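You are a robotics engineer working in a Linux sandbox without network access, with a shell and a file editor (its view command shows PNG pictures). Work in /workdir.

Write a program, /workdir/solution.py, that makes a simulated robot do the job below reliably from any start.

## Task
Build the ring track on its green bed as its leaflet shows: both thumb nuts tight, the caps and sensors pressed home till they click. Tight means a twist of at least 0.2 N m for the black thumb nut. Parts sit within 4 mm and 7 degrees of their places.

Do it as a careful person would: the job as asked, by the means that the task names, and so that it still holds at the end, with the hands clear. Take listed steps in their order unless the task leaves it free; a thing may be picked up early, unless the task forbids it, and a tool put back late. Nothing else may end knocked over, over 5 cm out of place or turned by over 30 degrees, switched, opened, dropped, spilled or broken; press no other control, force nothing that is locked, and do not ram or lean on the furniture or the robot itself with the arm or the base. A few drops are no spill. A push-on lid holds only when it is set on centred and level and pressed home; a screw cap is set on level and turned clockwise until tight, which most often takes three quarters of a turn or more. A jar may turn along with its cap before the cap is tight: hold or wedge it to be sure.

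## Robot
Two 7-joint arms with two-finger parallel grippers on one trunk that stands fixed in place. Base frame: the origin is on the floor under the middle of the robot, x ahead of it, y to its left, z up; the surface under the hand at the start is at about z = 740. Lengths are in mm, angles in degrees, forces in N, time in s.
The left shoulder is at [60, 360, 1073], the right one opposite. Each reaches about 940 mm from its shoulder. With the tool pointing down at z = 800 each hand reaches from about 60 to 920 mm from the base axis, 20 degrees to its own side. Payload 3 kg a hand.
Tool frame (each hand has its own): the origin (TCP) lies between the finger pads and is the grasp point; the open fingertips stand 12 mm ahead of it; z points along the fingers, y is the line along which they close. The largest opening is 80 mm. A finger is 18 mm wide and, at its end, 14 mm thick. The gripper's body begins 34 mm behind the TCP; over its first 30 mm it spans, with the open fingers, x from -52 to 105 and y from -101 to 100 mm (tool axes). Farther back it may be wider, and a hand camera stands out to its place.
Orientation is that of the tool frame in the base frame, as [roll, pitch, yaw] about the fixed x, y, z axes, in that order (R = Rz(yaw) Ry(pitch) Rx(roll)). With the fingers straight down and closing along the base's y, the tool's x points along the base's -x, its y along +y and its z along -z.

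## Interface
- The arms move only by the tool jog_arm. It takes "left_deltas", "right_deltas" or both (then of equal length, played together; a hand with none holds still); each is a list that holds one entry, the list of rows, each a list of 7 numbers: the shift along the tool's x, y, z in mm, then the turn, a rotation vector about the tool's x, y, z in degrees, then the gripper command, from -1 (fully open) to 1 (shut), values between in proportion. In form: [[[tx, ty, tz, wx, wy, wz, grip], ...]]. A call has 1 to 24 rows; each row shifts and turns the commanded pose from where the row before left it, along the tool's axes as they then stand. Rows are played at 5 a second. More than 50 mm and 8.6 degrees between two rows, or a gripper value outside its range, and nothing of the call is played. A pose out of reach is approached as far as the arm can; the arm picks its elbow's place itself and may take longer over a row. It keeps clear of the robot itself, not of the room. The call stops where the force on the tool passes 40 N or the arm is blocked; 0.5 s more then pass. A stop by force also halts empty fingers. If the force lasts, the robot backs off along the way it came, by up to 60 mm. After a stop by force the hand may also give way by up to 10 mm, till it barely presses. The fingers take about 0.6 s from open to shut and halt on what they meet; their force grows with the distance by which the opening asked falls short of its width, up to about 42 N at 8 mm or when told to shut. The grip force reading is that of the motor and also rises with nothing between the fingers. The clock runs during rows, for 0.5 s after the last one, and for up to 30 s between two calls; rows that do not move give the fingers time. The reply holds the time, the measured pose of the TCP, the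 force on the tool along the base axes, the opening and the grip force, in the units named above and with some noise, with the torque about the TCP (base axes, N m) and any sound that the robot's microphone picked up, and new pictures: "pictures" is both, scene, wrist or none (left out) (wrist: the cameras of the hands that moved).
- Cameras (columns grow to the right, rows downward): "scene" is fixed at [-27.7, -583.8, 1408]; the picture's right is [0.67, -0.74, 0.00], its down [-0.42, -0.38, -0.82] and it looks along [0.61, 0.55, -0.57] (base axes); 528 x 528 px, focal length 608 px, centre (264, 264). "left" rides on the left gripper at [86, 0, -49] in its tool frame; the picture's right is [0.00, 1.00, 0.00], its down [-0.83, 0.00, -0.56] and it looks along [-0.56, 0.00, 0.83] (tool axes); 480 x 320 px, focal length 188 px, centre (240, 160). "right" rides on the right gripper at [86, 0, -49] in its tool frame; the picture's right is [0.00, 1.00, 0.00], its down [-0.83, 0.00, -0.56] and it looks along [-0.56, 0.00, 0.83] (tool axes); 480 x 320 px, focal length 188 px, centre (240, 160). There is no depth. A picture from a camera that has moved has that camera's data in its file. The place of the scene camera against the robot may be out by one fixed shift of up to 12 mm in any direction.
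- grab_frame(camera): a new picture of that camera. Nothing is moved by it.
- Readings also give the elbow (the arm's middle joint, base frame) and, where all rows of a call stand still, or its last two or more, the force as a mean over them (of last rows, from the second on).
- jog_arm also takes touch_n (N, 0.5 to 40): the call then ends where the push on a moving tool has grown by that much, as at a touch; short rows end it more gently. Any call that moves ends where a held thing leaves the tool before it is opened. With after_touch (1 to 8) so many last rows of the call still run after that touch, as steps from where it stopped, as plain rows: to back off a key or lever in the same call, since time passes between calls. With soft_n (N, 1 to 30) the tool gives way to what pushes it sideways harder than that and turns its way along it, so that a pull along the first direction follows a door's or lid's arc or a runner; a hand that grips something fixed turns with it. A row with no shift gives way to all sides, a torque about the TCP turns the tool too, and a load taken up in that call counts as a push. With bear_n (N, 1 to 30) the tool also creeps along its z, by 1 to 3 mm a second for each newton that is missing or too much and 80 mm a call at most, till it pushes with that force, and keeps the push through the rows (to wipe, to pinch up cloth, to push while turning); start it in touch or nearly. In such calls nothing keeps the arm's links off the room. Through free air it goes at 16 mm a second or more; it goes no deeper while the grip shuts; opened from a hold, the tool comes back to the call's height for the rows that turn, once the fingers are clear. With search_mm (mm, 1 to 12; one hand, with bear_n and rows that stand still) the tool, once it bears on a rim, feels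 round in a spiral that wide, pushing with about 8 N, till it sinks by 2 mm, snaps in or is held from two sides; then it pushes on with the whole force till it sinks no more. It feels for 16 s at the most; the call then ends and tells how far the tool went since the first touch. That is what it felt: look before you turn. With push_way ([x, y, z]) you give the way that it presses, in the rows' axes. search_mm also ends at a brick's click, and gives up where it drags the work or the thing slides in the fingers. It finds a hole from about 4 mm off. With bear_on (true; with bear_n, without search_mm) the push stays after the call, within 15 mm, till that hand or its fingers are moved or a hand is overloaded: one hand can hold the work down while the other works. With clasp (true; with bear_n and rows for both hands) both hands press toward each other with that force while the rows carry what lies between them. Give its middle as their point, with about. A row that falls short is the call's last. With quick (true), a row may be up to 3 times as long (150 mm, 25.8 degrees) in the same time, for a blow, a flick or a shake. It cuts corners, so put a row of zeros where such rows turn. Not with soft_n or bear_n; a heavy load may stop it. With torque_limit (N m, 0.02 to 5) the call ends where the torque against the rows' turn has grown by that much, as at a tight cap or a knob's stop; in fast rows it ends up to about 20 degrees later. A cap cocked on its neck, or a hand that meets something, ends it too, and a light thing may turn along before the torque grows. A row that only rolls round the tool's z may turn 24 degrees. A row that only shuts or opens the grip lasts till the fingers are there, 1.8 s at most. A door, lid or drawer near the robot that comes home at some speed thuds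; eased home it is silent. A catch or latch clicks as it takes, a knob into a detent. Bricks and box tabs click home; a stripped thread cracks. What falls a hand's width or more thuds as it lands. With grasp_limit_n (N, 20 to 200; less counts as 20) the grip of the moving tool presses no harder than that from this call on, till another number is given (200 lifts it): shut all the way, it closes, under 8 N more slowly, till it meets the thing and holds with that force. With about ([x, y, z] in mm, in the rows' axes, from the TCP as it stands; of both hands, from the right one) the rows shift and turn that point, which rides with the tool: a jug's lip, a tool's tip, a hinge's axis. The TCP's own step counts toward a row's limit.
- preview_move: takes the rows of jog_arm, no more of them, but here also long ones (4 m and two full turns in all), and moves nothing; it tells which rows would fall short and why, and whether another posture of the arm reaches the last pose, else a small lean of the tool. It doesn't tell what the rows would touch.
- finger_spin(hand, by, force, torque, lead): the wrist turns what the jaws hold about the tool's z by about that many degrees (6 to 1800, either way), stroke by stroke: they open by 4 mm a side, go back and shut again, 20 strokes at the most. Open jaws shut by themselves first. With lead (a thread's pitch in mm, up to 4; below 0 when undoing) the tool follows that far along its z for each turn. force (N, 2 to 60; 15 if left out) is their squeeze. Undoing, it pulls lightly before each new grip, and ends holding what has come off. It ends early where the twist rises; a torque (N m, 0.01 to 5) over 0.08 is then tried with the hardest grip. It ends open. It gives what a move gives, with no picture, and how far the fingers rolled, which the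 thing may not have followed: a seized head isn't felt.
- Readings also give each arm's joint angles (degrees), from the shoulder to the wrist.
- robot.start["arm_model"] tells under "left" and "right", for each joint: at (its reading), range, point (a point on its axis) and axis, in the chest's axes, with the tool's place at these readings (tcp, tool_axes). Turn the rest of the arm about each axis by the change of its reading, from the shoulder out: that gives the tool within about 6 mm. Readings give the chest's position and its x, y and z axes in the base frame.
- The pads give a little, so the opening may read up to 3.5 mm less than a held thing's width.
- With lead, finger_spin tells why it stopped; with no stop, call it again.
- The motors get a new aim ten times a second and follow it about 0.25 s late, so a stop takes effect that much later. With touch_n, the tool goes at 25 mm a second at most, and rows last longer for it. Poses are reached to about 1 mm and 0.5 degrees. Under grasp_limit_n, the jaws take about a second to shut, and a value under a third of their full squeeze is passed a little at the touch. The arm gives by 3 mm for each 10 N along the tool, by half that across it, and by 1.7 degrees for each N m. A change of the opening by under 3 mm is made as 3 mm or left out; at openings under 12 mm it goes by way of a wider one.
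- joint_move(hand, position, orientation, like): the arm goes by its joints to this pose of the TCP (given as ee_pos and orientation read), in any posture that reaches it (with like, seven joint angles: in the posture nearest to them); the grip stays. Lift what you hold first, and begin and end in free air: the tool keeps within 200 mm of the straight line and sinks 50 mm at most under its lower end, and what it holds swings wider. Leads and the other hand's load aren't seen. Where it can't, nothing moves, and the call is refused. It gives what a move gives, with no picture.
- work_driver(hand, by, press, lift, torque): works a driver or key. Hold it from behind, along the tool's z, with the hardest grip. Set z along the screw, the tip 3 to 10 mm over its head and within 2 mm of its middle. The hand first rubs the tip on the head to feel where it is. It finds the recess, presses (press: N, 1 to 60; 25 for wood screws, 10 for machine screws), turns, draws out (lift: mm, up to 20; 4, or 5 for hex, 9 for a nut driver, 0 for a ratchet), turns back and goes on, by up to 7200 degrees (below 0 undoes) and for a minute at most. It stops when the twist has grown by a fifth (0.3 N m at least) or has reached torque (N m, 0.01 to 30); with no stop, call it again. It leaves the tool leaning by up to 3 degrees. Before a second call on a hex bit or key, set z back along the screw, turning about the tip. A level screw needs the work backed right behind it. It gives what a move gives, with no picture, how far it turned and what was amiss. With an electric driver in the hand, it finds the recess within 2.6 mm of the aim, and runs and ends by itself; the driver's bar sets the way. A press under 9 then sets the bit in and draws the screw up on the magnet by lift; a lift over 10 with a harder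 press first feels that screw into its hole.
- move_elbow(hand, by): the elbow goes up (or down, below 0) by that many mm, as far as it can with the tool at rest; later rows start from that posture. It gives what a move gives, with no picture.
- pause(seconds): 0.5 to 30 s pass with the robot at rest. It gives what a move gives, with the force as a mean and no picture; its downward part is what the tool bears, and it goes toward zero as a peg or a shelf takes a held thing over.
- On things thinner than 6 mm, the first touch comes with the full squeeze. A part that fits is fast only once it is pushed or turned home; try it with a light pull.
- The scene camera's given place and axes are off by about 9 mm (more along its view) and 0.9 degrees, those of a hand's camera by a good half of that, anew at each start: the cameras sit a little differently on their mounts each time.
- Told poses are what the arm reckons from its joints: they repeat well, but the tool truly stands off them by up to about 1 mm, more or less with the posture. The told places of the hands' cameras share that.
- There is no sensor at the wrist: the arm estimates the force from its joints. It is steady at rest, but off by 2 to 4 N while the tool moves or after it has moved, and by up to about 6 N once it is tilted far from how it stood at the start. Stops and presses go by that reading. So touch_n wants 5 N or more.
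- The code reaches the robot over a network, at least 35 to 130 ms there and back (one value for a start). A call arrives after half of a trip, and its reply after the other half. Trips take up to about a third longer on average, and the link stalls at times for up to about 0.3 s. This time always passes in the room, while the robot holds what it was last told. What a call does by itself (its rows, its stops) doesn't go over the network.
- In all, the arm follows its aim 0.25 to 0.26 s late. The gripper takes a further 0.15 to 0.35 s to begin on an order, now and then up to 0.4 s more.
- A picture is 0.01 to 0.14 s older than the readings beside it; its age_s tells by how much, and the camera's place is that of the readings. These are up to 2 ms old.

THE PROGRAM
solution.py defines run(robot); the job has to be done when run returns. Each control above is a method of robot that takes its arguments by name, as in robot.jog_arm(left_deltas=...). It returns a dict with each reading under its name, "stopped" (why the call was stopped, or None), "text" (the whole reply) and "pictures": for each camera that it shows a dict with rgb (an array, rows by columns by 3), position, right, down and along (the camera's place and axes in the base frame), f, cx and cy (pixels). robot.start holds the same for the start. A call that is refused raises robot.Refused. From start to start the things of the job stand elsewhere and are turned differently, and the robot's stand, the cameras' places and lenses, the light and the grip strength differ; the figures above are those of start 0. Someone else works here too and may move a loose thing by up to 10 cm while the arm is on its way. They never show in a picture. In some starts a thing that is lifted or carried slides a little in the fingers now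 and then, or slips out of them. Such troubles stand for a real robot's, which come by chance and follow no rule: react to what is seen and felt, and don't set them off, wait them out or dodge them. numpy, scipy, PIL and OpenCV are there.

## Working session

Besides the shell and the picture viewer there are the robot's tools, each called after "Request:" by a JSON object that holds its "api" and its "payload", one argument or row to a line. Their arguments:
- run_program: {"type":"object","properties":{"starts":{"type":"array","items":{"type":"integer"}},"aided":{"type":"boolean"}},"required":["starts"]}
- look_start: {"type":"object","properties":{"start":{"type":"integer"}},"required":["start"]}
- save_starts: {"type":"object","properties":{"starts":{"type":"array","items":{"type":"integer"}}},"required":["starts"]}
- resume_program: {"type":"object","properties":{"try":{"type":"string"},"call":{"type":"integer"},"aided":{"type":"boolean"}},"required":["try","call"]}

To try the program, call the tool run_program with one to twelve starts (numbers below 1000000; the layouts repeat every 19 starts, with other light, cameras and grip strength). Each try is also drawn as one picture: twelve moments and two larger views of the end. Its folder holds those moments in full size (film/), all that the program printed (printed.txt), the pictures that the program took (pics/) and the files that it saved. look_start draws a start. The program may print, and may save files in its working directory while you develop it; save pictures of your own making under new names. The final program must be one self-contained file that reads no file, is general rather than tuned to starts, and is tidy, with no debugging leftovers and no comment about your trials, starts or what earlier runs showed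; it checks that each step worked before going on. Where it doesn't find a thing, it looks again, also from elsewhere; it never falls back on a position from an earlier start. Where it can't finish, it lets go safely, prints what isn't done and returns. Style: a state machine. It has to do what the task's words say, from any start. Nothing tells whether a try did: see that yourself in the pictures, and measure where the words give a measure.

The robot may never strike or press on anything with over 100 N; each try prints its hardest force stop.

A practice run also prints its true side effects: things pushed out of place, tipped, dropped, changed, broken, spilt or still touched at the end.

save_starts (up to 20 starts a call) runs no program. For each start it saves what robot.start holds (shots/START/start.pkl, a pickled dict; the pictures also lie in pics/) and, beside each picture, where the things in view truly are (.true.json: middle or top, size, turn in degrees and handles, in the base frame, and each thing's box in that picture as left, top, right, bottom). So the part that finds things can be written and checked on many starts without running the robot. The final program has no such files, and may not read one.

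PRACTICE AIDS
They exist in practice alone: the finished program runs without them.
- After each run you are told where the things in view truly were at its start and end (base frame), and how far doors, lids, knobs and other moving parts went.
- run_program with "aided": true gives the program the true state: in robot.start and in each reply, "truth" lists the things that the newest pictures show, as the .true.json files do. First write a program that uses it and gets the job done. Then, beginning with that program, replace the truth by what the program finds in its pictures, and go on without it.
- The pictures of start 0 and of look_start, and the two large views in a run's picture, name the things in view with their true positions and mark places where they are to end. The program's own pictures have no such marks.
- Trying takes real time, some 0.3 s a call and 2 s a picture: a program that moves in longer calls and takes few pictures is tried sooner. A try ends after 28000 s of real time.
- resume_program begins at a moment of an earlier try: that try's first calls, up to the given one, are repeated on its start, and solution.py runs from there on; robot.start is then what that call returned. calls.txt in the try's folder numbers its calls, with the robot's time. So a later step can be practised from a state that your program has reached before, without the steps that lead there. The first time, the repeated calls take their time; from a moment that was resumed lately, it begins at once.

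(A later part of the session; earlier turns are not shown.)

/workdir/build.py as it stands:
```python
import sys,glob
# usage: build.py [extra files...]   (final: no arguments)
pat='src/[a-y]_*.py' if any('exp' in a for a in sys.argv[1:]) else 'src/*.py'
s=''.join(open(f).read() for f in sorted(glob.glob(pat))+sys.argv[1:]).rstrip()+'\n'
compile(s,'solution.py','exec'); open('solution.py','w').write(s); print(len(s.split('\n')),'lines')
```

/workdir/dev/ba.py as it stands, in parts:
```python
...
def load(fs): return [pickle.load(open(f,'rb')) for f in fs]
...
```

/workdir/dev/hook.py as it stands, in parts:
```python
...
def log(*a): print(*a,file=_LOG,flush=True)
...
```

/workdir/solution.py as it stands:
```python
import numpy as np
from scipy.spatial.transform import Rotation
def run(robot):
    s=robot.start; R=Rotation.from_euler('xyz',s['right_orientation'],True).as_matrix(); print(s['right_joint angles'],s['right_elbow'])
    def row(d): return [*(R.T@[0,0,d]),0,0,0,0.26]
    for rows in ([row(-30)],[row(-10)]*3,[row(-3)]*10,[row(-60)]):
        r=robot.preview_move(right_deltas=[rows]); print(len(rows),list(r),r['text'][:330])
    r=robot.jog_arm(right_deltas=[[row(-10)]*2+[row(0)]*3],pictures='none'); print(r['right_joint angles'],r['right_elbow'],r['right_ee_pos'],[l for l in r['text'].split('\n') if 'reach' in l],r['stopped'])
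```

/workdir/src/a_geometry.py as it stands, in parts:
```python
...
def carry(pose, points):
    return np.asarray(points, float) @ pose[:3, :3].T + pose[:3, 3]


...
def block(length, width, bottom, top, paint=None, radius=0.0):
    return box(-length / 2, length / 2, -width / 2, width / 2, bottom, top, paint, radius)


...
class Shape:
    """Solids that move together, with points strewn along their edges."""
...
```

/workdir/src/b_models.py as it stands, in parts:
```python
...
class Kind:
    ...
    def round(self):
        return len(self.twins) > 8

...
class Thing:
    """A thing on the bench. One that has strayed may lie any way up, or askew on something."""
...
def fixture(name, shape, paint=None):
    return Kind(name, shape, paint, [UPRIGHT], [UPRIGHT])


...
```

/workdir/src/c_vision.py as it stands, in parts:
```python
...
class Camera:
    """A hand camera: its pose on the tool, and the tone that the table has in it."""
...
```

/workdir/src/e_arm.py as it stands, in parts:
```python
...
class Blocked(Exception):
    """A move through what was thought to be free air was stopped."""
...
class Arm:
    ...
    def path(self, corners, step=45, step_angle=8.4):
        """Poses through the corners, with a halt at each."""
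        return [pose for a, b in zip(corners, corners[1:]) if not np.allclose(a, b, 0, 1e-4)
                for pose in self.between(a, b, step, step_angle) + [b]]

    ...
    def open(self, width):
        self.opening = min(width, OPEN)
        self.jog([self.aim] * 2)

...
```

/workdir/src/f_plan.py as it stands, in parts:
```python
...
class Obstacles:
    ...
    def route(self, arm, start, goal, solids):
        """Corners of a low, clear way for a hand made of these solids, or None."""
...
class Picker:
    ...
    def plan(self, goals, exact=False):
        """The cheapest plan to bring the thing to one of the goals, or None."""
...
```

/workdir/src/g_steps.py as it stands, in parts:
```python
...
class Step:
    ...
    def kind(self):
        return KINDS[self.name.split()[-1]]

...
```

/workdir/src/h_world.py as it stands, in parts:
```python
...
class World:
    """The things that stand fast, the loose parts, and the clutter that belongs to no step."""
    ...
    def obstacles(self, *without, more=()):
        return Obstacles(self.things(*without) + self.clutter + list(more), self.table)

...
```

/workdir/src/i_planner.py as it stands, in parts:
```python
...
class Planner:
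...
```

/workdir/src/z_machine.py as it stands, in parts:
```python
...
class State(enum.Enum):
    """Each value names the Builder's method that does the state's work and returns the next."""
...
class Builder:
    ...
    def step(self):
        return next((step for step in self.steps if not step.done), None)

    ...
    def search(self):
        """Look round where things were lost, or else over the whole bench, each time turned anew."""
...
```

```bash
cd /workdir && cat >> dev/hook.py <<'EOF'
    _CFG=dict(resume=None,drop=0,kinds=None)
    _init=Builder.__init__
    def _init2(self,robot):
        if not _CFG['resume']: return _init(self,robot)
        st=_pk.load(open(_CFG['resume'],'rb')); _init(self,robot); w=self.world=World(st['bed']); self.planner=Planner(w,self.arms,self.steps)
        w.fast=[Thing(KINDS[k],T) for k,T in st['fast']]; w.loose=[Thing(KINDS[k],T) for k,T in st['loose']]
        for t,f in zip(w.loose,st.get('strayed',[])): t.strayed=f
        w.clutter=[Thing(fixture('clutter',Shape([block(s[0],s[1],0,22)])),T) for s,T in st['clutter']]
        for i,a in enumerate(self.arms): a.bed=st['beds'][i]; a.camera=Camera(*st['cams'][i]); a.aim=st['aims'][i]; a.parked=st['parked'][i]; a.opening=a.width
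        self.arm=self.arms[st['arm']]; self.lost_at=st['lost']
        for s,d in zip(self.steps,st['done']): s.done=d
        self.find_bed=lambda: State.SEARCH if self.lost_at else State.CHOOSE
        _CALLS[0]=int(re.search(r'state(\d+)',_CFG['resume'])[1])+2
        if _CFG.get('until'):
            ch=self.choose
            self.choose=lambda: State.END if next(s for s in self.steps if s.name==_CFG['until']).done else ch()
    Builder.__init__=_init2
    _travel=Builder.travel; _DROPPED=set()
    def _travel2(self,arm,goal):
        if arm.holding and self.final_move and self.step not in _DROPPED:
            _DROPPED.add(self.step); rng=np.random.default_rng(int(abs(goal[0,3]*1000)))
            if rng.random()<_CFG['drop'] and (not _CFG['kinds'] or self.step.kind.name in _CFG['kinds']):
                c=self.world.obstacles(self.plan.thing).route(arm,arm.aim,goal,self.plan.loaded_hand); P=arm.path([arm.aim]+c); P=P[:max(1,int(len(P)*rng.uniform(.1,.7)))]
                for i in range(0,len(P),24): arm.jog(P[i:i+24])
                log('INJECT drop',self.step.name,carry(inv(arm.bed),arm.aim[:3,3]).round()); arm.open(arm.width+8); arm.open(0); raise Blocked('injected drop')
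        return _travel(self,arm,goal)
    Builder.travel=_travel2
EOF
cat > bd <<'EOF'
#!/bin/bash
# dev build: ./bd [resume=RUN:CALL] [until=left_nut] [drop=0.3] [kinds=nut,cap]
cd /workdir; python build.py dev/hook.py
python - "$@" <<'PY'
import sys
c={}
for a in sys.argv[1:]:
    k,v=a.split('=')
    c[k]={'resume':lambda v:'/workdir/runs/%s/state%s.pkl'%tuple(v.split(':')),'drop':float,'kinds':lambda v:v.split(','),'until':lambda v:v.replace('_',' ')}[k](v)
open('solution.py','a').write(f'_CFG.update({c})\n')
PY
EOF
chmod +x bd; ./bd
```

```text
2115 lines
```

Request:
{"api": "run_program", "payload": {
  "starts": [98,99,109,114],
  "aided": true
}}

```text
start 98: the program crashed; ended at 5 s after 4 calls; force stops 0; side effects: none; picture: runs/018_start98/film.png
truly, at the start (base frame, mm): leaf spring middle [574.0, -36.0, 780.0], turned -90.0 degrees; leaf spring middle [622.0, -40.0, 780.0], turned -90.0 degrees; magnet coil middle [759.0, -169.0, 760.0], turned 155.0 degrees; balance weight middle [726.0, 111.0, 749.0], turned -153.0 degrees; balance weight middle [480.0, 33.0, 749.0], turned -176.0 degrees; track carrier middle [565.0, 293.0, 768.0], turned 1.0 degrees; ring chute middle [680.0, 387.0, 750.0], turned 1.0 degrees; cover rail middle [660.0, 464.0, 744.0], turned -3.0 degrees; end stop middle [575.0, -187.0, 747.0], turned -60.0 degrees; weight cap middle [537.0, 188.0, 746.0], turned 162.0 degrees; weight cap middle [516.0, -28.0, 746.0], turned -109.0 degrees; black thumb nut middle [758.0, 8.0, 749.0], turned -160.0 degrees; black thumb nut middle [633.0, -112.0, 749.0], turned -27.0 degrees; ring sensor middle [742.0, 201.0, 748.0], turned -71.0 degrees; ring sensor middle [699.0, -215.0, 748.0], turned 44.0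 degrees; roller cap middle [579.0, -267.0, 746.0], turned -90.0 degrees
truly, at the end (base frame, mm): leaf spring middle [574.0, -36.0, 780.0], turned -90.0 degrees; leaf spring middle [622.0, -40.0, 780.0], turned -90.0 degrees; magnet coil middle [759.0, -169.0, 760.0], turned 155.0 degrees; balance weight middle [726.0, 111.0, 749.0], turned -153.0 degrees; balance weight middle [480.0, 33.0, 749.0], turned -176.0 degrees; track carrier middle [565.0, 293.0, 768.0], turned 1.0 degrees; ring chute middle [680.0, 387.0, 750.0], turned 1.0 degrees; cover rail middle [660.0, 464.0, 744.0], turned -3.0 degrees; end stop middle [575.0, -187.0, 747.0], turned -60.0 degrees; weight cap middle [537.0, 188.0, 746.0], turned 162.0 degrees; weight cap middle [516.0, -28.0, 746.0], turned -109.0 degrees; black thumb nut middle [758.0, 8.0, 749.0], turned -160.0 degrees; black thumb nut middle [633.0, -112.0, 749.0], turned -27.0 degrees; ring sensor middle [742.0, 201.0, 748.0], turned -71.0 degrees; ring sensor middle [699.0, -215.0, 748.0], turned 44.0 degrees; bending roller middle [509.0, -277.0, 747.0], turned -90.0 degrees
Traceback (most recent call last):
  File "solution.py", line 2045, in run
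    try: _run(_Spy(robot))
         ~~~~^^^^^^^^^^^^^
  File "solution.py", line 2012, in run
    Builder(robot).run()
    ~~~~~~~~~~~~~~~~~~^^
  File "solution.py", line 1610, in run
    state = getattr(self, state.value)()
  File "solution.py", line 2075, in g
    t=_time.process_time(); r=f(self); t=_time.process_time()-t
                              ~^^^^^^
  File "solution.py", line 1713, in find_bed
    bed = find_bed(views)
  File "solution.py", line 632, in find_bed
    score, pose = grid.best_rectangle(green, 226, 68, range(-130, -49, 4))
                  ~~~~~~~~~~~~~~~~~~~^^^^^^^^^^^^^^^^^^^^^^^^^^^^^^^^^^^^^
  File "solution.py", line 614, in best_rectangle
    best = max(best, (score, self.place(column, row, yaw)), key=score)
TypeError: 'float' object is not callable

start 99: the program crashed; ended at 5 s after 4 calls; force stops 0; side effects: none; picture: runs/018_start99/film.png
truly, at the start (base frame, mm): leaf spring middle [574.0, -36.0, 780.0], turned -90.0 degrees; leaf spring middle [622.0, -40.0, 780.0], turned -90.0 degrees; magnet coil middle [835.0, -129.0, 760.0], turned 67.0 degrees; balance weight middle [563.0, 67.0, 749.0], turned -178.0 degrees; balance weight middle [621.0, -135.0, 749.0], turned -97.0 degrees; track carrier middle [508.0, 239.0, 768.0], turned -126.0 degrees; ring chute middle [639.0, 372.0, 750.0], turned -5.0 degrees; cover rail middle [625.0, 459.0, 744.0], turned -5.0 degrees; end stop middle [487.0, 45.0, 747.0], turned 141.0 degrees; weight cap middle [634.0, -84.0, 746.0], turned 28.0 degrees; weight cap middle [485.0, -88.0, 746.0], turned -113.0 degrees; black thumb nut middle [719.0, 88.0, 749.0], turned -15.0 degrees; black thumb nut middle [690.0, -2.0, 749.0], turned 32.0 degrees; ring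 sensor middle [511.0, 135.0, 748.0], turned -56.0 degrees; ring sensor middle [723.0, 144.0, 748.0], turned 75.0 degrees; bending roller middle [509.0, -277.0, 747.0], turned -90.0 degrees
truly, at the end (base frame, mm): leaf spring middle [574.0, -36.0, 780.0], turned -90.0 degrees; leaf spring middle [622.0, -40.0, 780.0], turned -90.0 degrees; magnet coil middle [835.0, -129.0, 760.0], turned 67.0 degrees; balance weight middle [563.0, 67.0, 749.0], turned -178.0 degrees; balance weight middle [621.0, -135.0, 749.0], turned -97.0 degrees; track carrier middle [508.0, 239.0, 768.0], turned -126.0 degrees; ring chute middle [639.0, 372.0, 750.0], turned -5.0 degrees; cover rail middle [625.0, 459.0, 744.0], turned -5.0 degrees; end stop middle [487.0, 45.0, 747.0], turned 141.0 degrees; weight cap middle [634.0, -84.0, 746.0], turned 28.0 degrees; weight cap middle [485.0, -88.0, 746.0], turned -113.0 degrees; black thumb nut middle [719.0, 88.0, 749.0], turned -15.0 degrees; black thumb nut middle [690.0, -2.0, 749.0], turned 32.0 degrees; ring sensor middle [511.0, 135.0, 748.0], turned -56.0 degrees; ring sensor middle [723.0, 144.0, 748.0], turned 75.0 degrees; bending roller middle [509.0, -277.0, 747.0], turned -90.0 degrees
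Traceback (most recent call last):
  File "solution.py", line 2045, in run
    try: _run(_Spy(robot))
         ~~~~^^^^^^^^^^^^^
  File "solution.py", line 2012, in run
    Builder(robot).run()
    ~~~~~~~~~~~~~~~~~~^^
  File "solution.py", line 1610, in run
    state = getattr(self, state.value)()
  File "solution.py", line 2075, in g
    t=_time.process_time(); r=f(self); t=_time.process_time()-t
                              ~^^^^^^
  File "solution.py", line 1713, in find_bed
    bed = find_bed(views)
  File "solution.py", line 632, in find_bed
    score, pose = grid.best_rectangle(green, 226, 68, range(-130, -49, 4))
                  ~~~~~~~~~~~~~~~~~~~^^^^^^^^^^^^^^^^^^^^^^^^^^^^^^^^^^^^^
  File "solution.py", line 614, in best_rectangle
    best = max(best, (score, self.place(column, row, yaw)), key=score)
TypeError: 'float' object is not callable

start 109: the program crashed; ended at 6 s after 4 calls; force stops 0; side effects: none; picture: runs/018_start109/film.png
truly, at the start (base frame, mm): leaf spring middle [674.0, -186.0, 780.0], turned -90.0 degrees; leaf spring middle [722.0, -190.0, 780.0], turned -90.0 degrees; magnet coil middle [601.0, -317.0, 760.0], turned 91.0 degrees; balance weight middle [617.0, -11.0, 749.0], turned 140.0 degrees; balance weight middle [633.0, -131.0, 749.0], turned -119.0 degrees; track carrier middle [617.0, 88.0, 768.0], turned 38.0 degrees; ring chute middle [658.0, 241.0, 750.0], turned 2.0 degrees; cover rail middle [727.0, 307.0, 744.0], turned -1.0 degrees; end stop middle [806.0, -233.0, 747.0], turned 9.0 degrees; weight cap middle [819.0, 9.0, 746.0], turned -41.0 degrees; weight cap middle [704.0, -352.0, 746.0], turned 96.0 degrees; black thumb nut middle [775.0, -353.0, 749.0], turned 100.0 degrees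; black thumb nut middle [794.0, -298.0, 749.0], turned 35.0 degrees; ring sensor middle [885.0, -98.0, 748.0], turned 40.0 degrees; ring sensor middle [840.0, 126.0, 748.0], turned -89.0 degrees; bending roller middle [609.0, -427.0, 747.0], turned -90.0 degrees
truly, at the end (base frame, mm): leaf spring middle [674.0, -186.0, 780.0], turned -90.0 degrees; leaf spring middle [722.0, -190.0, 780.0], turned -90.0 degrees; magnet coil middle [601.0, -317.0, 760.0], turned 91.0 degrees; balance weight middle [617.0, -11.0, 749.0], turned 140.0 degrees; balance weight middle [633.0, -131.0, 749.0], turned -119.0 degrees; track carrier middle [617.0, 88.0, 768.0], turned 38.0 degrees; ring chute middle [658.0, 241.0, 750.0], turned 2.0 degrees; cover rail middle [727.0, 307.0, 744.0], turned -1.0 degrees; end stop middle [806.0, -233.0, 747.0], turned 9.0 degrees; weight cap middle [819.0, 9.0, 746.0], turned -41.0 degrees; weight cap middle [704.0, -352.0, 746.0], turned 96.0 degrees; black thumb nut middle [775.0, -353.0, 749.0], turned 100.0 degrees; black thumb nut middle [794.0, -298.0, 749.0], turned 35.0 degrees; ring sensor middle [885.0, -98.0, 748.0], turned 40.0 degrees; ring sensor middle [840.0, 126.0, 748.0], turned -89.0 degrees
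Traceback (most recent call last):
  File "solution.py", line 2045, in run
    try: _run(_Spy(robot))
         ~~~~^^^^^^^^^^^^^
  File "solution.py", line 2012, in run
    Builder(robot).run()
    ~~~~~~~~~~~~~~~~~~^^
  File "solution.py", line 1610, in run
    state = getattr(self, state.value)()
  File "solution.py", line 2075, in g
    t=_time.process_time(); r=f(self); t=_time.process_time()-t
                              ~^^^^^^
  File "solution.py", line 1713, in find_bed
    bed = find_bed(views)
  File "solution.py", line 632, in find_bed
    score, pose = grid.best_rectangle(green, 226, 68, range(-130, -49, 4))
                  ~~~~~~~~~~~~~~~~~~~^^^^^^^^^^^^^^^^^^^^^^^^^^^^^^^^^^^^^
  File "solution.py", line 614, in best_rectangle
    best = max(best, (score, self.place(column, row, yaw)), key=score)
TypeError: 'float' object is not callable

start 114: the program crashed; ended at 5 s after 4 calls; force stops 0; side effects: none; picture: runs/018_start114/film.png
truly, at the start (base frame, mm): leaf spring middle [524.0, -186.0, 780.0], turned -90.0 degrees; leaf spring middle [572.0, -190.0, 780.0], turned -90.0 degrees; magnet coil middle [689.0, -99.0, 760.0], turned 20.0 degrees; balance weight middle [433.0, -54.0, 749.0], turned -80.0 degrees; balance weight middle [570.0, -248.0, 749.0], turned -41.0 degrees; track carrier middle [707.0, 65.0, 768.0], turned -91.0 degrees; ring chute middle [643.0, 246.0, 750.0], turned -2.0 degrees; cover rail middle [464.0, 234.0, 744.0], turned -72.0 degrees; end stop middle [500.0, -336.0, 747.0], turned -7.0 degrees; weight cap middle [648.0, -326.0, 746.0], turned 102.0 degrees; weight cap middle [696.0, -298.0, 746.0], turned -16.0 degrees; black thumb nut middle [491.0, -278.0, 749.0], turned 117.0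 degrees; black thumb nut middle [571.0, -384.0, 749.0], turned -147.0 degrees; ring sensor middle [703.0, -363.0, 748.0], turned -128.0 degrees; ring sensor middle [658.0, 39.0, 748.0], turned -63.0 degrees; bending roller middle [459.0, -427.0, 747.0], turned -90.0 degrees
truly, at the end (base frame, mm): leaf spring middle [524.0, -186.0, 780.0], turned -90.0 degrees; leaf spring middle [572.0, -190.0, 780.0], turned -90.0 degrees; magnet coil middle [689.0, -99.0, 760.0], turned 20.0 degrees; balance weight middle [433.0, -54.0, 749.0], turned -80.0 degrees; balance weight middle [570.0, -248.0, 749.0], turned -41.0 degrees; track carrier middle [707.0, 65.0, 768.0], turned -91.0 degrees; ring chute middle [643.0, 246.0, 750.0], turned -2.0 degrees; cover rail middle [464.0, 234.0, 744.0], turned -72.0 degrees; end stop middle [500.0, -336.0, 747.0], turned -7.0 degrees; weight cap middle [648.0, -326.0, 746.0], turned 102.0 degrees; weight cap middle [696.0, -298.0, 746.0], turned -16.0 degrees; black thumb nut middle [491.0, -278.0, 749.0], turned 117.0 degrees; black thumb nut middle [571.0, -384.0, 749.0], turned -147.0 degrees; ring sensor middle [703.0, -363.0, 748.0], turned -128.0 degrees; ring sensor middle [658.0, 39.0, 748.0], turned -63.0 degrees; bending roller middle [459.0, -427.0, 747.0], turned -90.0 degrees
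Traceback (most recent call last):
  File "solution.py", line 2045, in run
    try: _run(_Spy(robot))
         ~~~~^^^^^^^^^^^^^
  File "solution.py", line 2012, in run
    Builder(robot).run()
    ~~~~~~~~~~~~~~~~~~^^
  File "solution.py", line 1610, in run
    state = getattr(self, state.value)()
  File "solution.py", line 2075, in g
    t=_time.process_time(); r=f(self); t=_time.process_time()-t
                              ~^^^^^^
  File "solution.py", line 1713, in find_bed
    bed = find_bed(views)
  File "solution.py", line 632, in find_bed
    score, pose = grid.best_rectangle(green, 226, 68, range(-130, -49, 4))
                  ~~~~~~~~~~~~~~~~~~~^^^^^^^^^^^^^^^^^^^^^^^^^^^^^^^^^^^^^
  File "solution.py", line 614, in best_rectangle
    best = max(best, (score, self.place(column, row, yaw)), key=score)
TypeError: 'float' object is not callable
```

```bash
cd /workdir && ls && wc -l src/*.py && grep -n "score" src/*.py
```

```text
bd
build.py
dev
lg
pics
resume.txt
runs
sheet.py
shots
show.py
solution.py
src
src_016
start0
sub.py
tr.py
v
  195 src/a_geometry.py
  167 src/b_models.py
  297 src/c_vision.py
  235 src/d_finder.py
  169 src/e_arm.py
  208 src/f_plan.py
   47 src/g_steps.py
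  122 src/h_world.py
  116 src/i_planner.py
  456 src/z_machine.py
 2012 total
src/a_geometry.py:24:score = operator.itemgetter(0)
src/c_vision.py:167:        score = np.minimum(here, 25) * np.exp(-(steps / reach) ** 2)
src/c_vision.py:168:        score *= (here >= before) & (here > after)
src/c_vision.py:169:        best = np.arange(len(pixels)), score.argmax(1)
src/c_vision.py:171:        strength = np.clip((here - 2.5) / 8, 0, 1) * (score[best] > 0)
src/c_vision.py:250:            scores = cv2.filter2D(shares, -1, kernel, borderType=cv2.BORDER_CONSTANT)
src/c_vision.py:251:            _, score, _, (column, row) = cv2.minMaxLoc(scores)
src/c_vision.py:252:            best = max(best, (score, self.place(column, row, yaw)), key=score)
src/c_vision.py:270:    score, pose = grid.best_rectangle(green, 226, 68, range(-130, -49, 4))
src/c_vision.py:271:    return pose if score > 0.3 else None
src/d_finder.py:106:        return max((self.refine(views, kind, start, spread) for start in (pose, slid)), key=score)
src/d_finder.py:126:        sure, pose = max(refined(held), refined(taken), key=score)
src/d_finder.py:127:        other = max(map(refined, sorted(starts, key=looks)[-5:]), key=score)
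src/d_finder.py:141:            score, spot = grid.best_rectangle(shares, *np.ptp(corners, axis=0)[:2], range(0, 180, 3))
src/d_finder.py:142:            return [spot] if score > 0.2 else []
src/d_finder.py:157:            tries.sort(key=score, reverse=True)
src/d_finder.py:160:                    best = max(best, self.refine(views, kind, pose), key=score)
src/d_finder.py:173:                    best, pose = max((best, pose), (self.likeness(views, kind, other), other), key=score)
src/d_finder.py:178:        level = sorted((self.settle(kind, spot, [way_up]) for way_up in kind.ways_up), key=score)
src/d_finder.py:186:                    best = max(best, (sure - 0.05, pose), key=score)
src/d_finder.py:198:        for sure, pose, kind in sorted(guesses, key=score, reverse=True):
src/d_finder.py:231:        _, score, _, cell = cv2.minMaxLoc(cv2.filter2D(hidden, -1, kernel))
src/d_finder.py:232:        best = max(best, (score, grid.place(*cell, yaw)), key=score)
src/f_plan.py:132:    for cost, option in sorted(options, key=score):
src/i_planner.py:83:        plans = (self.free(thing, waiting) for cost, thing in sorted(near, key=score, reverse=True) if cost > 1)
```

```bash
cd /workdir && cat src/a_geometry.py src/b_models.py
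```

```text
import collections
import contextlib
import copy
import enum
import functools
import itertools
import math
import operator
import re
from dataclasses import dataclass, replace

import cv2
import numpy as np
from scipy import ndimage
from scipy.spatial.transform import Rotation

# ----------------------------------------------------------------------------------------------
# Poses (4 x 4 matrices, mm and degrees)
# ----------------------------------------------------------------------------------------------

UP = np.array([0.0, 0.0, 1.0])
inv = np.linalg.inv
norm = np.linalg.norm
score = operator.itemgetter(0)


def shift(x=0.0, y=0.0, z=0.0):
    pose = np.eye(4)
    pose[:3, 3] = x, y, z
    return pose


def turn(x=0.0, y=0.0, z=0.0):
    """The turn by a rotation vector."""
    pose = np.eye(4)
    pose[:3, :3] = cv2.Rodrigues(np.radians([x, y, z]))[0]
    return pose


def nudge(six):
    return shift(*six[:3]) @ turn(*six[3:])


def carry(pose, points):
    return np.asarray(points, float) @ pose[:3, :3].T + pose[:3, 3]


def turn_of(pose):
    return Rotation.from_matrix(pose[:3, :3]).as_rotvec(degrees=True)


def heading(vector):
    return math.degrees(math.atan2(vector[1], vector[0]))


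def wrap(angle, period=360.0):
    return (angle + period / 2) % period - period / 2


def angle_between(a, b):
    return math.degrees(math.atan2(norm(np.cross(a, b)), np.dot(a, b)))


def unit(vectors):
    return vectors / np.maximum(norm(vectors, axis=-1, keepdims=True), 1e-9)


def gap(a, b):
    """Distance and angle between two poses."""
    return norm(a[:3, 3] - b[:3, 3]), norm(turn_of(inv(a) @ b))


# ----------------------------------------------------------------------------------------------
# Shapes
# ----------------------------------------------------------------------------------------------

class Solid:
    """A convex body between two rings of points. A mark is a flat one: a hole in a face."""

    def __init__(self, low, high, paint, mark=False):
        self.low, self.high, self.paint, self.mark = low, high, paint, mark
        self.corners = np.vstack([low, high])
        self.middle = self.corners.mean(0)
        cap = np.cross(low[len(low) // 3] - low[0], low[-(len(low) // 3)] - low[0])
        sides = np.cross(np.roll(low, -1, 0) - low, high - low)
        self.normals = unit(np.vstack([sides, -cap, cap]))
        self.offsets = (self.normals * np.vstack([low, low[0], high[0]])).sum(1)

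    def moved(self, pose):
        return Solid(carry(pose, self.low), carry(pose, self.high), self.paint, self.mark)

    def edges(self):
        """Each edge as its two ends and the normals of its two faces."""
        count = len(self.low)
        for i in range(count):
            after = (i + 1) % count
            if self.mark:
                yield self.high[i], self.high[after], self.normals[-1], self.normals[-1] * 0.5
                continue
            yield self.high[i], self.high[after], self.normals[i], self.normals[-1]
            yield self.low[i], self.low[after], self.normals[i], self.normals[-2]
            yield self.low[i], self.high[i], self.normals[i], self.normals[(i - 1) % count]

    def points(self):
        """Points strewn along its edges."""
        return np.vstack([np.linspace(a, b, min(math.ceil(norm(b - a) / 4), 60), endpoint=False)
                          for a, b, _, _ in self.edges()])

    def distance(self, points):
        """A lower bound of the points' distance; below zero inside."""
        return (points @ self.normals.T - self.offsets).max(1)

    def hides(self, eye, points, margin):
        """Whether this body, grown by margin, lies between the eye and each point."""
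        outside = self.normals @ eye - self.offsets - margin
        rate = (points - eye) @ self.normals.T
        rate[np.abs(rate) < 1e-9] = 1e-9
        crossing = -outside / rate
        enter = np.where(rate < 0, crossing, 0).max(1)
        leave = np.where(rate > 0, crossing, 1).min(1)
        return enter < leave


def prism(outline, bottom, top, paint, taper=1.0, mark=False):
    outline = np.array(outline, float)
    middle = outline.mean(0)
    upper = middle + (outline - middle) * taper
    level = np.ones(len(outline))
    return Solid(np.c_[outline, bottom * level], np.c_[upper, top * level], paint, mark)


def rectangle(x0, x1, y0, y1, radius=0.0):
    corners = [(x1 - radius, y1 - radius), (x0 + radius, y1 - radius),
               (x0 + radius, y0 + radius), (x1 - radius, y0 + radius)]
    if not radius:
        return corners
    return [(x + radius * math.cos(a), y + radius * math.sin(a))
            for k, (x, y) in enumerate(corners)
            for a in np.radians(90 * k + np.arange(0, 91, 30))]


def circle(diameter, x=0.0, y=0.0):
    angles = np.radians(np.arange(0, 360, 15))
    return np.c_[x + diameter / 2 * np.cos(angles), y + diameter / 2 * np.sin(angles)]


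def box(x0, x1, y0, y1, bottom, top, paint=None, radius=0.0):
    return prism(rectangle(x0, x1, y0, y1, radius), bottom, top, paint)


def block(length, width, bottom, top, paint=None, radius=0.0):
    return box(-length / 2, length / 2, -width / 2, width / 2, bottom, top, paint, radius)


def rod(diameter, bottom, top, paint=None, x=0.0, y=0.0, taper=1.0):
    return prism(circle(diameter, x, y), bottom, top, paint, taper)


def hole(outline, height):
    return prism(outline, height - 0.01, height, "hole", mark=True)


class Shape:
    """Solids that move together, with points strewn along their edges."""

    SPACING = 2.0

    def __init__(self, solids, creases=True):
        self.solids = list(solids)
        self.bodies = [solid for solid in self.solids if not solid.mark]
        self.corners = np.vstack([solid.corners for solid in self.bodies])
        self.middle = (self.corners.min(0) + self.corners.max(0)) / 2
        self.radius = norm(self.corners - self.middle, axis=1).max()
        rows = []
        for index, solid in enumerate(self.solids):
            for a, b, one, other in solid.edges():
                count = math.ceil(norm(b - a) / self.SPACING)
                step = (b - a) / count
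                rows += [np.r_[a + (k + 0.5) * step, step, one, other, index] for k in range(count)]
        table = np.array(rows)
        self.points, self.steps, self.one, self.other = np.split(table[:, :12], 4, axis=1)
        self.owner = table[:, 12].astype(int)
        self.sharp = creases & ((self.one * self.other).sum(1) < 0.75)

    def seen_from(self, eye):
        """Indices of the edge points that show from the eye."""
        sight = eye - self.points
        one, other = (self.one * sight).sum(1) > 0, (self.other * sight).sum(1) > 0
        shown = np.flatnonzero((one ^ other) | (one & other & self.sharp))
        for solid in self.bodies:
            shown = shown[~solid.hides(eye, self.points[shown], -0.1)]
        return shown


# ----------------------------------------------------------------------------------------------
# The kit, as its leaflet shows it. The bed's frame lies on the table under its middle: x along
# the bed to the right, y toward the leaflet.
# ----------------------------------------------------------------------------------------------

TABLE_Z = 740.0
SLANT = 12.0
SLANT_UP = turn(y=SLANT)[:3, 2]


def socket(x, base, length):
    """A slanted socket for a leaf spring that stands on a face (or hangs from it: length < 0)."""
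    mouth = carry(shift(x, 0, base) @ turn(y=SLANT), block(14, 40.6, length - 1, length).high)
    foot = mouth - np.outer((mouth[:, 2] - base) / SLANT_UP[2], SLANT_UP)
    return Solid(foot, mouth, "dark") if length > 0 else Solid(mouth, foot, "dark")


BED = Shape([block(222.8, 62.8, 0, 18, "green", 4), block(14, 14, 18, 74.7, "dark"),
             rod(8, 18, 46, "steel", -94), rod(8, 18, 46, "steel", 94),
             socket(-60.8, 18, 28.8), socket(45.2, 18, 28.8)]
            + [solid for x in (-70, 70) for y in (-39.7, 39.7)
               for solid in (box(x - 10, x + 10, y - 8.3, y + 8.3, 0, 3.3, "green"),
                             rod(9, 3.3, 6.5, "dark", x, y))])
BED_OUTLINE = Shape([solid for solid in BED.solids if solid.paint == "green"], creases=False)
RACK = Shape([block(45, 186, 0, 22, "wood", 2), hole(circle(12, 0, 29), 22),
              hole(circle(12, 0, 72), 22)])
RACK_SLOTS = [shift(0, -71, 6), shift(0, -23, 6)]
COIL = Shape([block(37.6, 37.6, 0, 3, "dark", 2), block(34, 34, 3, 37, "copper", 4),
              block(37.6, 37.6, 37, 40, "dark", 2), hole(rectangle(-7.5, 7.5, -7.5, 7.5), 40)])
SPRING = Shape([block(3, 30, 0, 65.5, "yellow"),
                Solid(block(3, 30, 0, 65.5).high, block(1.4, 27, 0, 68).high, "yellow")])
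WEIGHT = Shape([rod(29.2, 0, 18, "brass"), hole(circle(9), 18),
                hole(circle(9), 0).moved(turn(x=180))])
CAP = Shape([rod(17.6, 0, 9, "dark"), rod(17.6, 9, 12.6, "dark", taper=0.84),
             hole(circle(8), 0).moved(turn(x=180))])
CARRIER = Shape([block(139.4, 41.4, 18.3, 27.3, "red"), socket(-53, 18.3, -17.3),
                 socket(53, 18.3, -17.3), box(-17.6, 3.6, -12.5, 12.5, 4.5, 18.3, "dark"),
                 rod(8, 27.3, 54.5, "steel", -36, 10), rod(8, 27.3, 54.5, "steel", 36, 10)])


def through(outline, height):
    """The two mouths of a hole through a plate."""
    mirrored = (np.array(outline) * [1, -1])[::-1]
    return [hole(outline, height), hole(mirrored, 0).moved(turn(x=180))]


CHUTE = Shape([block(220, 44, 0, 9.6, "grey"), rod(6, 9.6, 20, "steel", 97.5, -12),
               rod(6, 9.6, 20, "steel", 97.5, 12)]
              + through(circle(8.2, -38, 10), 9.6) + through(circle(8.2, 34, 10), 9.6))
RAIL = Shape([block(184.4, 40, 0, 9, "blue", 3)]
             + through(circle(8.2, -28.5, 10), 9) + through(circle(8.2, 43.5, 10), 9)
             + through(circle(11.6, -78.5, -8), 9) + through(circle(11.6, 78.5, -8), 9)
             + through(rectangle(-59.5, 59.5, -12.7, -9), 9))
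NUT = Shape([rod(15, 0, 8, "dark"), rod(25.4, 8, 17.5, "dark")] + through(circle(8), 17.5))
STOP = Shape([block(22, 42, 0, 13.8, "white", 2)]
             + through(circle(6, 0, -12), 13.8) + through(circle(6, 0, 12), 13.8))
SENSOR = Shape([rod(11.8, 0, 8, "steel"), rod(15.6, 8, 28, "orange"), rod(7.4, 28, 33, "dark")])
ROLLER = Shape([rod(23.5, 0, 14, "dark"), hole(circle(10), 14)])
LEAFLET = Shape([Solid(box(-210, 210, 0, 190, 0, 1).low, box(-210, 210, 132, 140, 0, 265).high, None)])

# The bench that the bed is bolted to: its free top, and the pillar, the back board and the
# neighbouring workplace that stand round it.
BENCH_LOW, BENCH_HIGH = (-356, -213), (490, 300)
SURROUNDS = Shape([box(-600, -375, -20, 500, -50, 700), box(-400, 800, 362, 450, 0, 700),
                   box(520, 800, 125, 400, 0, 280), box(570, 800, -225, 125, 0, 70)])


@dataclass(eq=False)
class Kind:
    """A kind of part.

    twins are the moves that leave it as it is, and ways_up the turns with which it can lie, from
    the usual one to the farthest from that. A pinch is a place for the TCP, closing along y, with
    its width and cost; handles are pinches that will do only to move the part aside."""
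    name: str
    shape: Shape
    paint: str
    twins: list
    ways_up: list
    pinches: list = ()
    handles: list = ()

    @property
    def long(self):
        return self.shape.radius > 60

    @property
    def round(self):
        return len(self.twins) > 8

    def tilt_between(self, a, b):
        """By how much it has to be tipped to get from one pose to the other."""
        return min(angle_between((a @ twin)[2, :3], b[2, :3]) for twin in self.twins)

    def lying(self, spot, way_up):
        """Its pose when it lies that way up, with its middle over the spot."""
        corners = carry(way_up, self.shape.corners)
        x, y, _ = carry(way_up, self.shape.middle)
        return spot @ shift(-x, -y, -corners[:, 2].min()) @ way_up


@dataclass(eq=False)
class Thing:
    """A thing on the bench. One that has strayed may lie any way up, or askew on something."""
    kind: Kind
    pose: np.ndarray
    strayed: bool = False

    @property
    def middle(self):
        return carry(self.pose, self.kind.shape.middle)

    @property
    def corners(self):
        return carry(self.pose, self.kind.shape.corners)


def bodies_of(things):
    return [(solid, thing.pose) for thing in things for solid in thing.kind.shape.bodies]


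def spins(step, height=None):
    """Turns about z; with a height, also those of a part that high when it is turned over."""
    twins = [turn(z=angle) for angle in range(0, 360, step)]
    return twins + ([shift(z=height) @ turn(x=180) @ twin for twin in twins] if height else [])


def pinches_at(distances, height, width):
    """Pinches across a long part, at these distances to either side of its middle."""
    return [(shift(x, 0, height), width, 6 * (x / 100) ** 2 + abs(x) / 50)
            for x in sorted({side * distance for distance in distances for side in (-1, 1)})]


def fixture(name, shape, paint=None):
    return Kind(name, shape, paint, [UPRIGHT], [UPRIGHT])


UPRIGHT, OVER, ON_SIDE, ON_EDGE = turn(), turn(x=180), turn(y=90), turn(x=90)
KINDS = {kind.name: kind for kind in [
    Kind("coil", COIL, "copper", spins(90, 40), [UPRIGHT, ON_SIDE], [(shift(z=37), 38, 0)]),
    Kind("spring", SPRING, "yellow", spins(180), [ON_SIDE],
         [(shift(z=59) @ turn(z=90), 3, 0), (shift(z=57), 30, 6), (shift(z=47), 30, 8)],
         [(shift(z=height), 30, 0) for height in (34, 22, 10)]),
    Kind("weight", WEIGHT, "brass", spins(15, 18), [UPRIGHT, ON_SIDE], [(shift(z=16), 29, 0)],
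         [(shift(z=9) @ turn(x=90), 18, 3)]),
    Kind("cap", CAP, "dark", spins(15), [UPRIGHT, ON_SIDE, OVER], [(shift(z=5), 17.5, 0)],
         [(shift(z=6.3) @ turn(x=90), 12.6, 3)]),
    Kind("carrier", CARRIER, "red", [UPRIGHT], [UPRIGHT, ON_EDGE, turn(x=-90), turn(x=134)],
         pinches_at(range(0, 60, 14), 27, 42),
         [(shift(x, 10, 44) @ turn(z=90), 8, 5) for x in (-36, 36)]),
    Kind("chute", CHUTE, "grey", [UPRIGHT], [UPRIGHT],
         pinches_at(range(0, 61, 15), 5, 44), pinches_at((75, 88, 100), 5, 44)),
    Kind("rail", RAIL, "blue", [UPRIGHT], [UPRIGHT, OVER],
         pinches_at(range(0, 61, 15), 5, 40), pinches_at((72, 83), 5, 40)),
    Kind("nut", NUT, "dark", spins(15), [UPRIGHT, turn(y=57), ON_SIDE, OVER],
         [(shift(z=14), 25.5, 0)], [(shift(z=8.7) @ turn(x=90), 17.5, 3)]),
    Kind("stop", STOP, "white", spins(180, 13.8), [UPRIGHT, ON_SIDE, ON_EDGE],
         [(shift(z=6.9), 42, 0), (shift(z=6.9) @ turn(z=90), 22, 0.5)],
         [(shift(z=6.9) @ turn(x=90), 13.8, 3)]),
    Kind("sensor", SENSOR, "orange", spins(15), [ON_SIDE, UPRIGHT],
         [(shift(z=24), 15.6, 1), (shift(z=18), 15.6, 0)],
         [(shift(z=16.5) @ turn(x=90), 33, 3), (shift(z=10), 15.6, 0)]),
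    Kind("roller", ROLLER, "dark", spins(15), [UPRIGHT]),
    fixture("bed", BED, "green"), fixture("rack", RACK, "wood"), fixture("leaflet", LEAFLET),
    fixture("surrounds", SURROUNDS)]}
```

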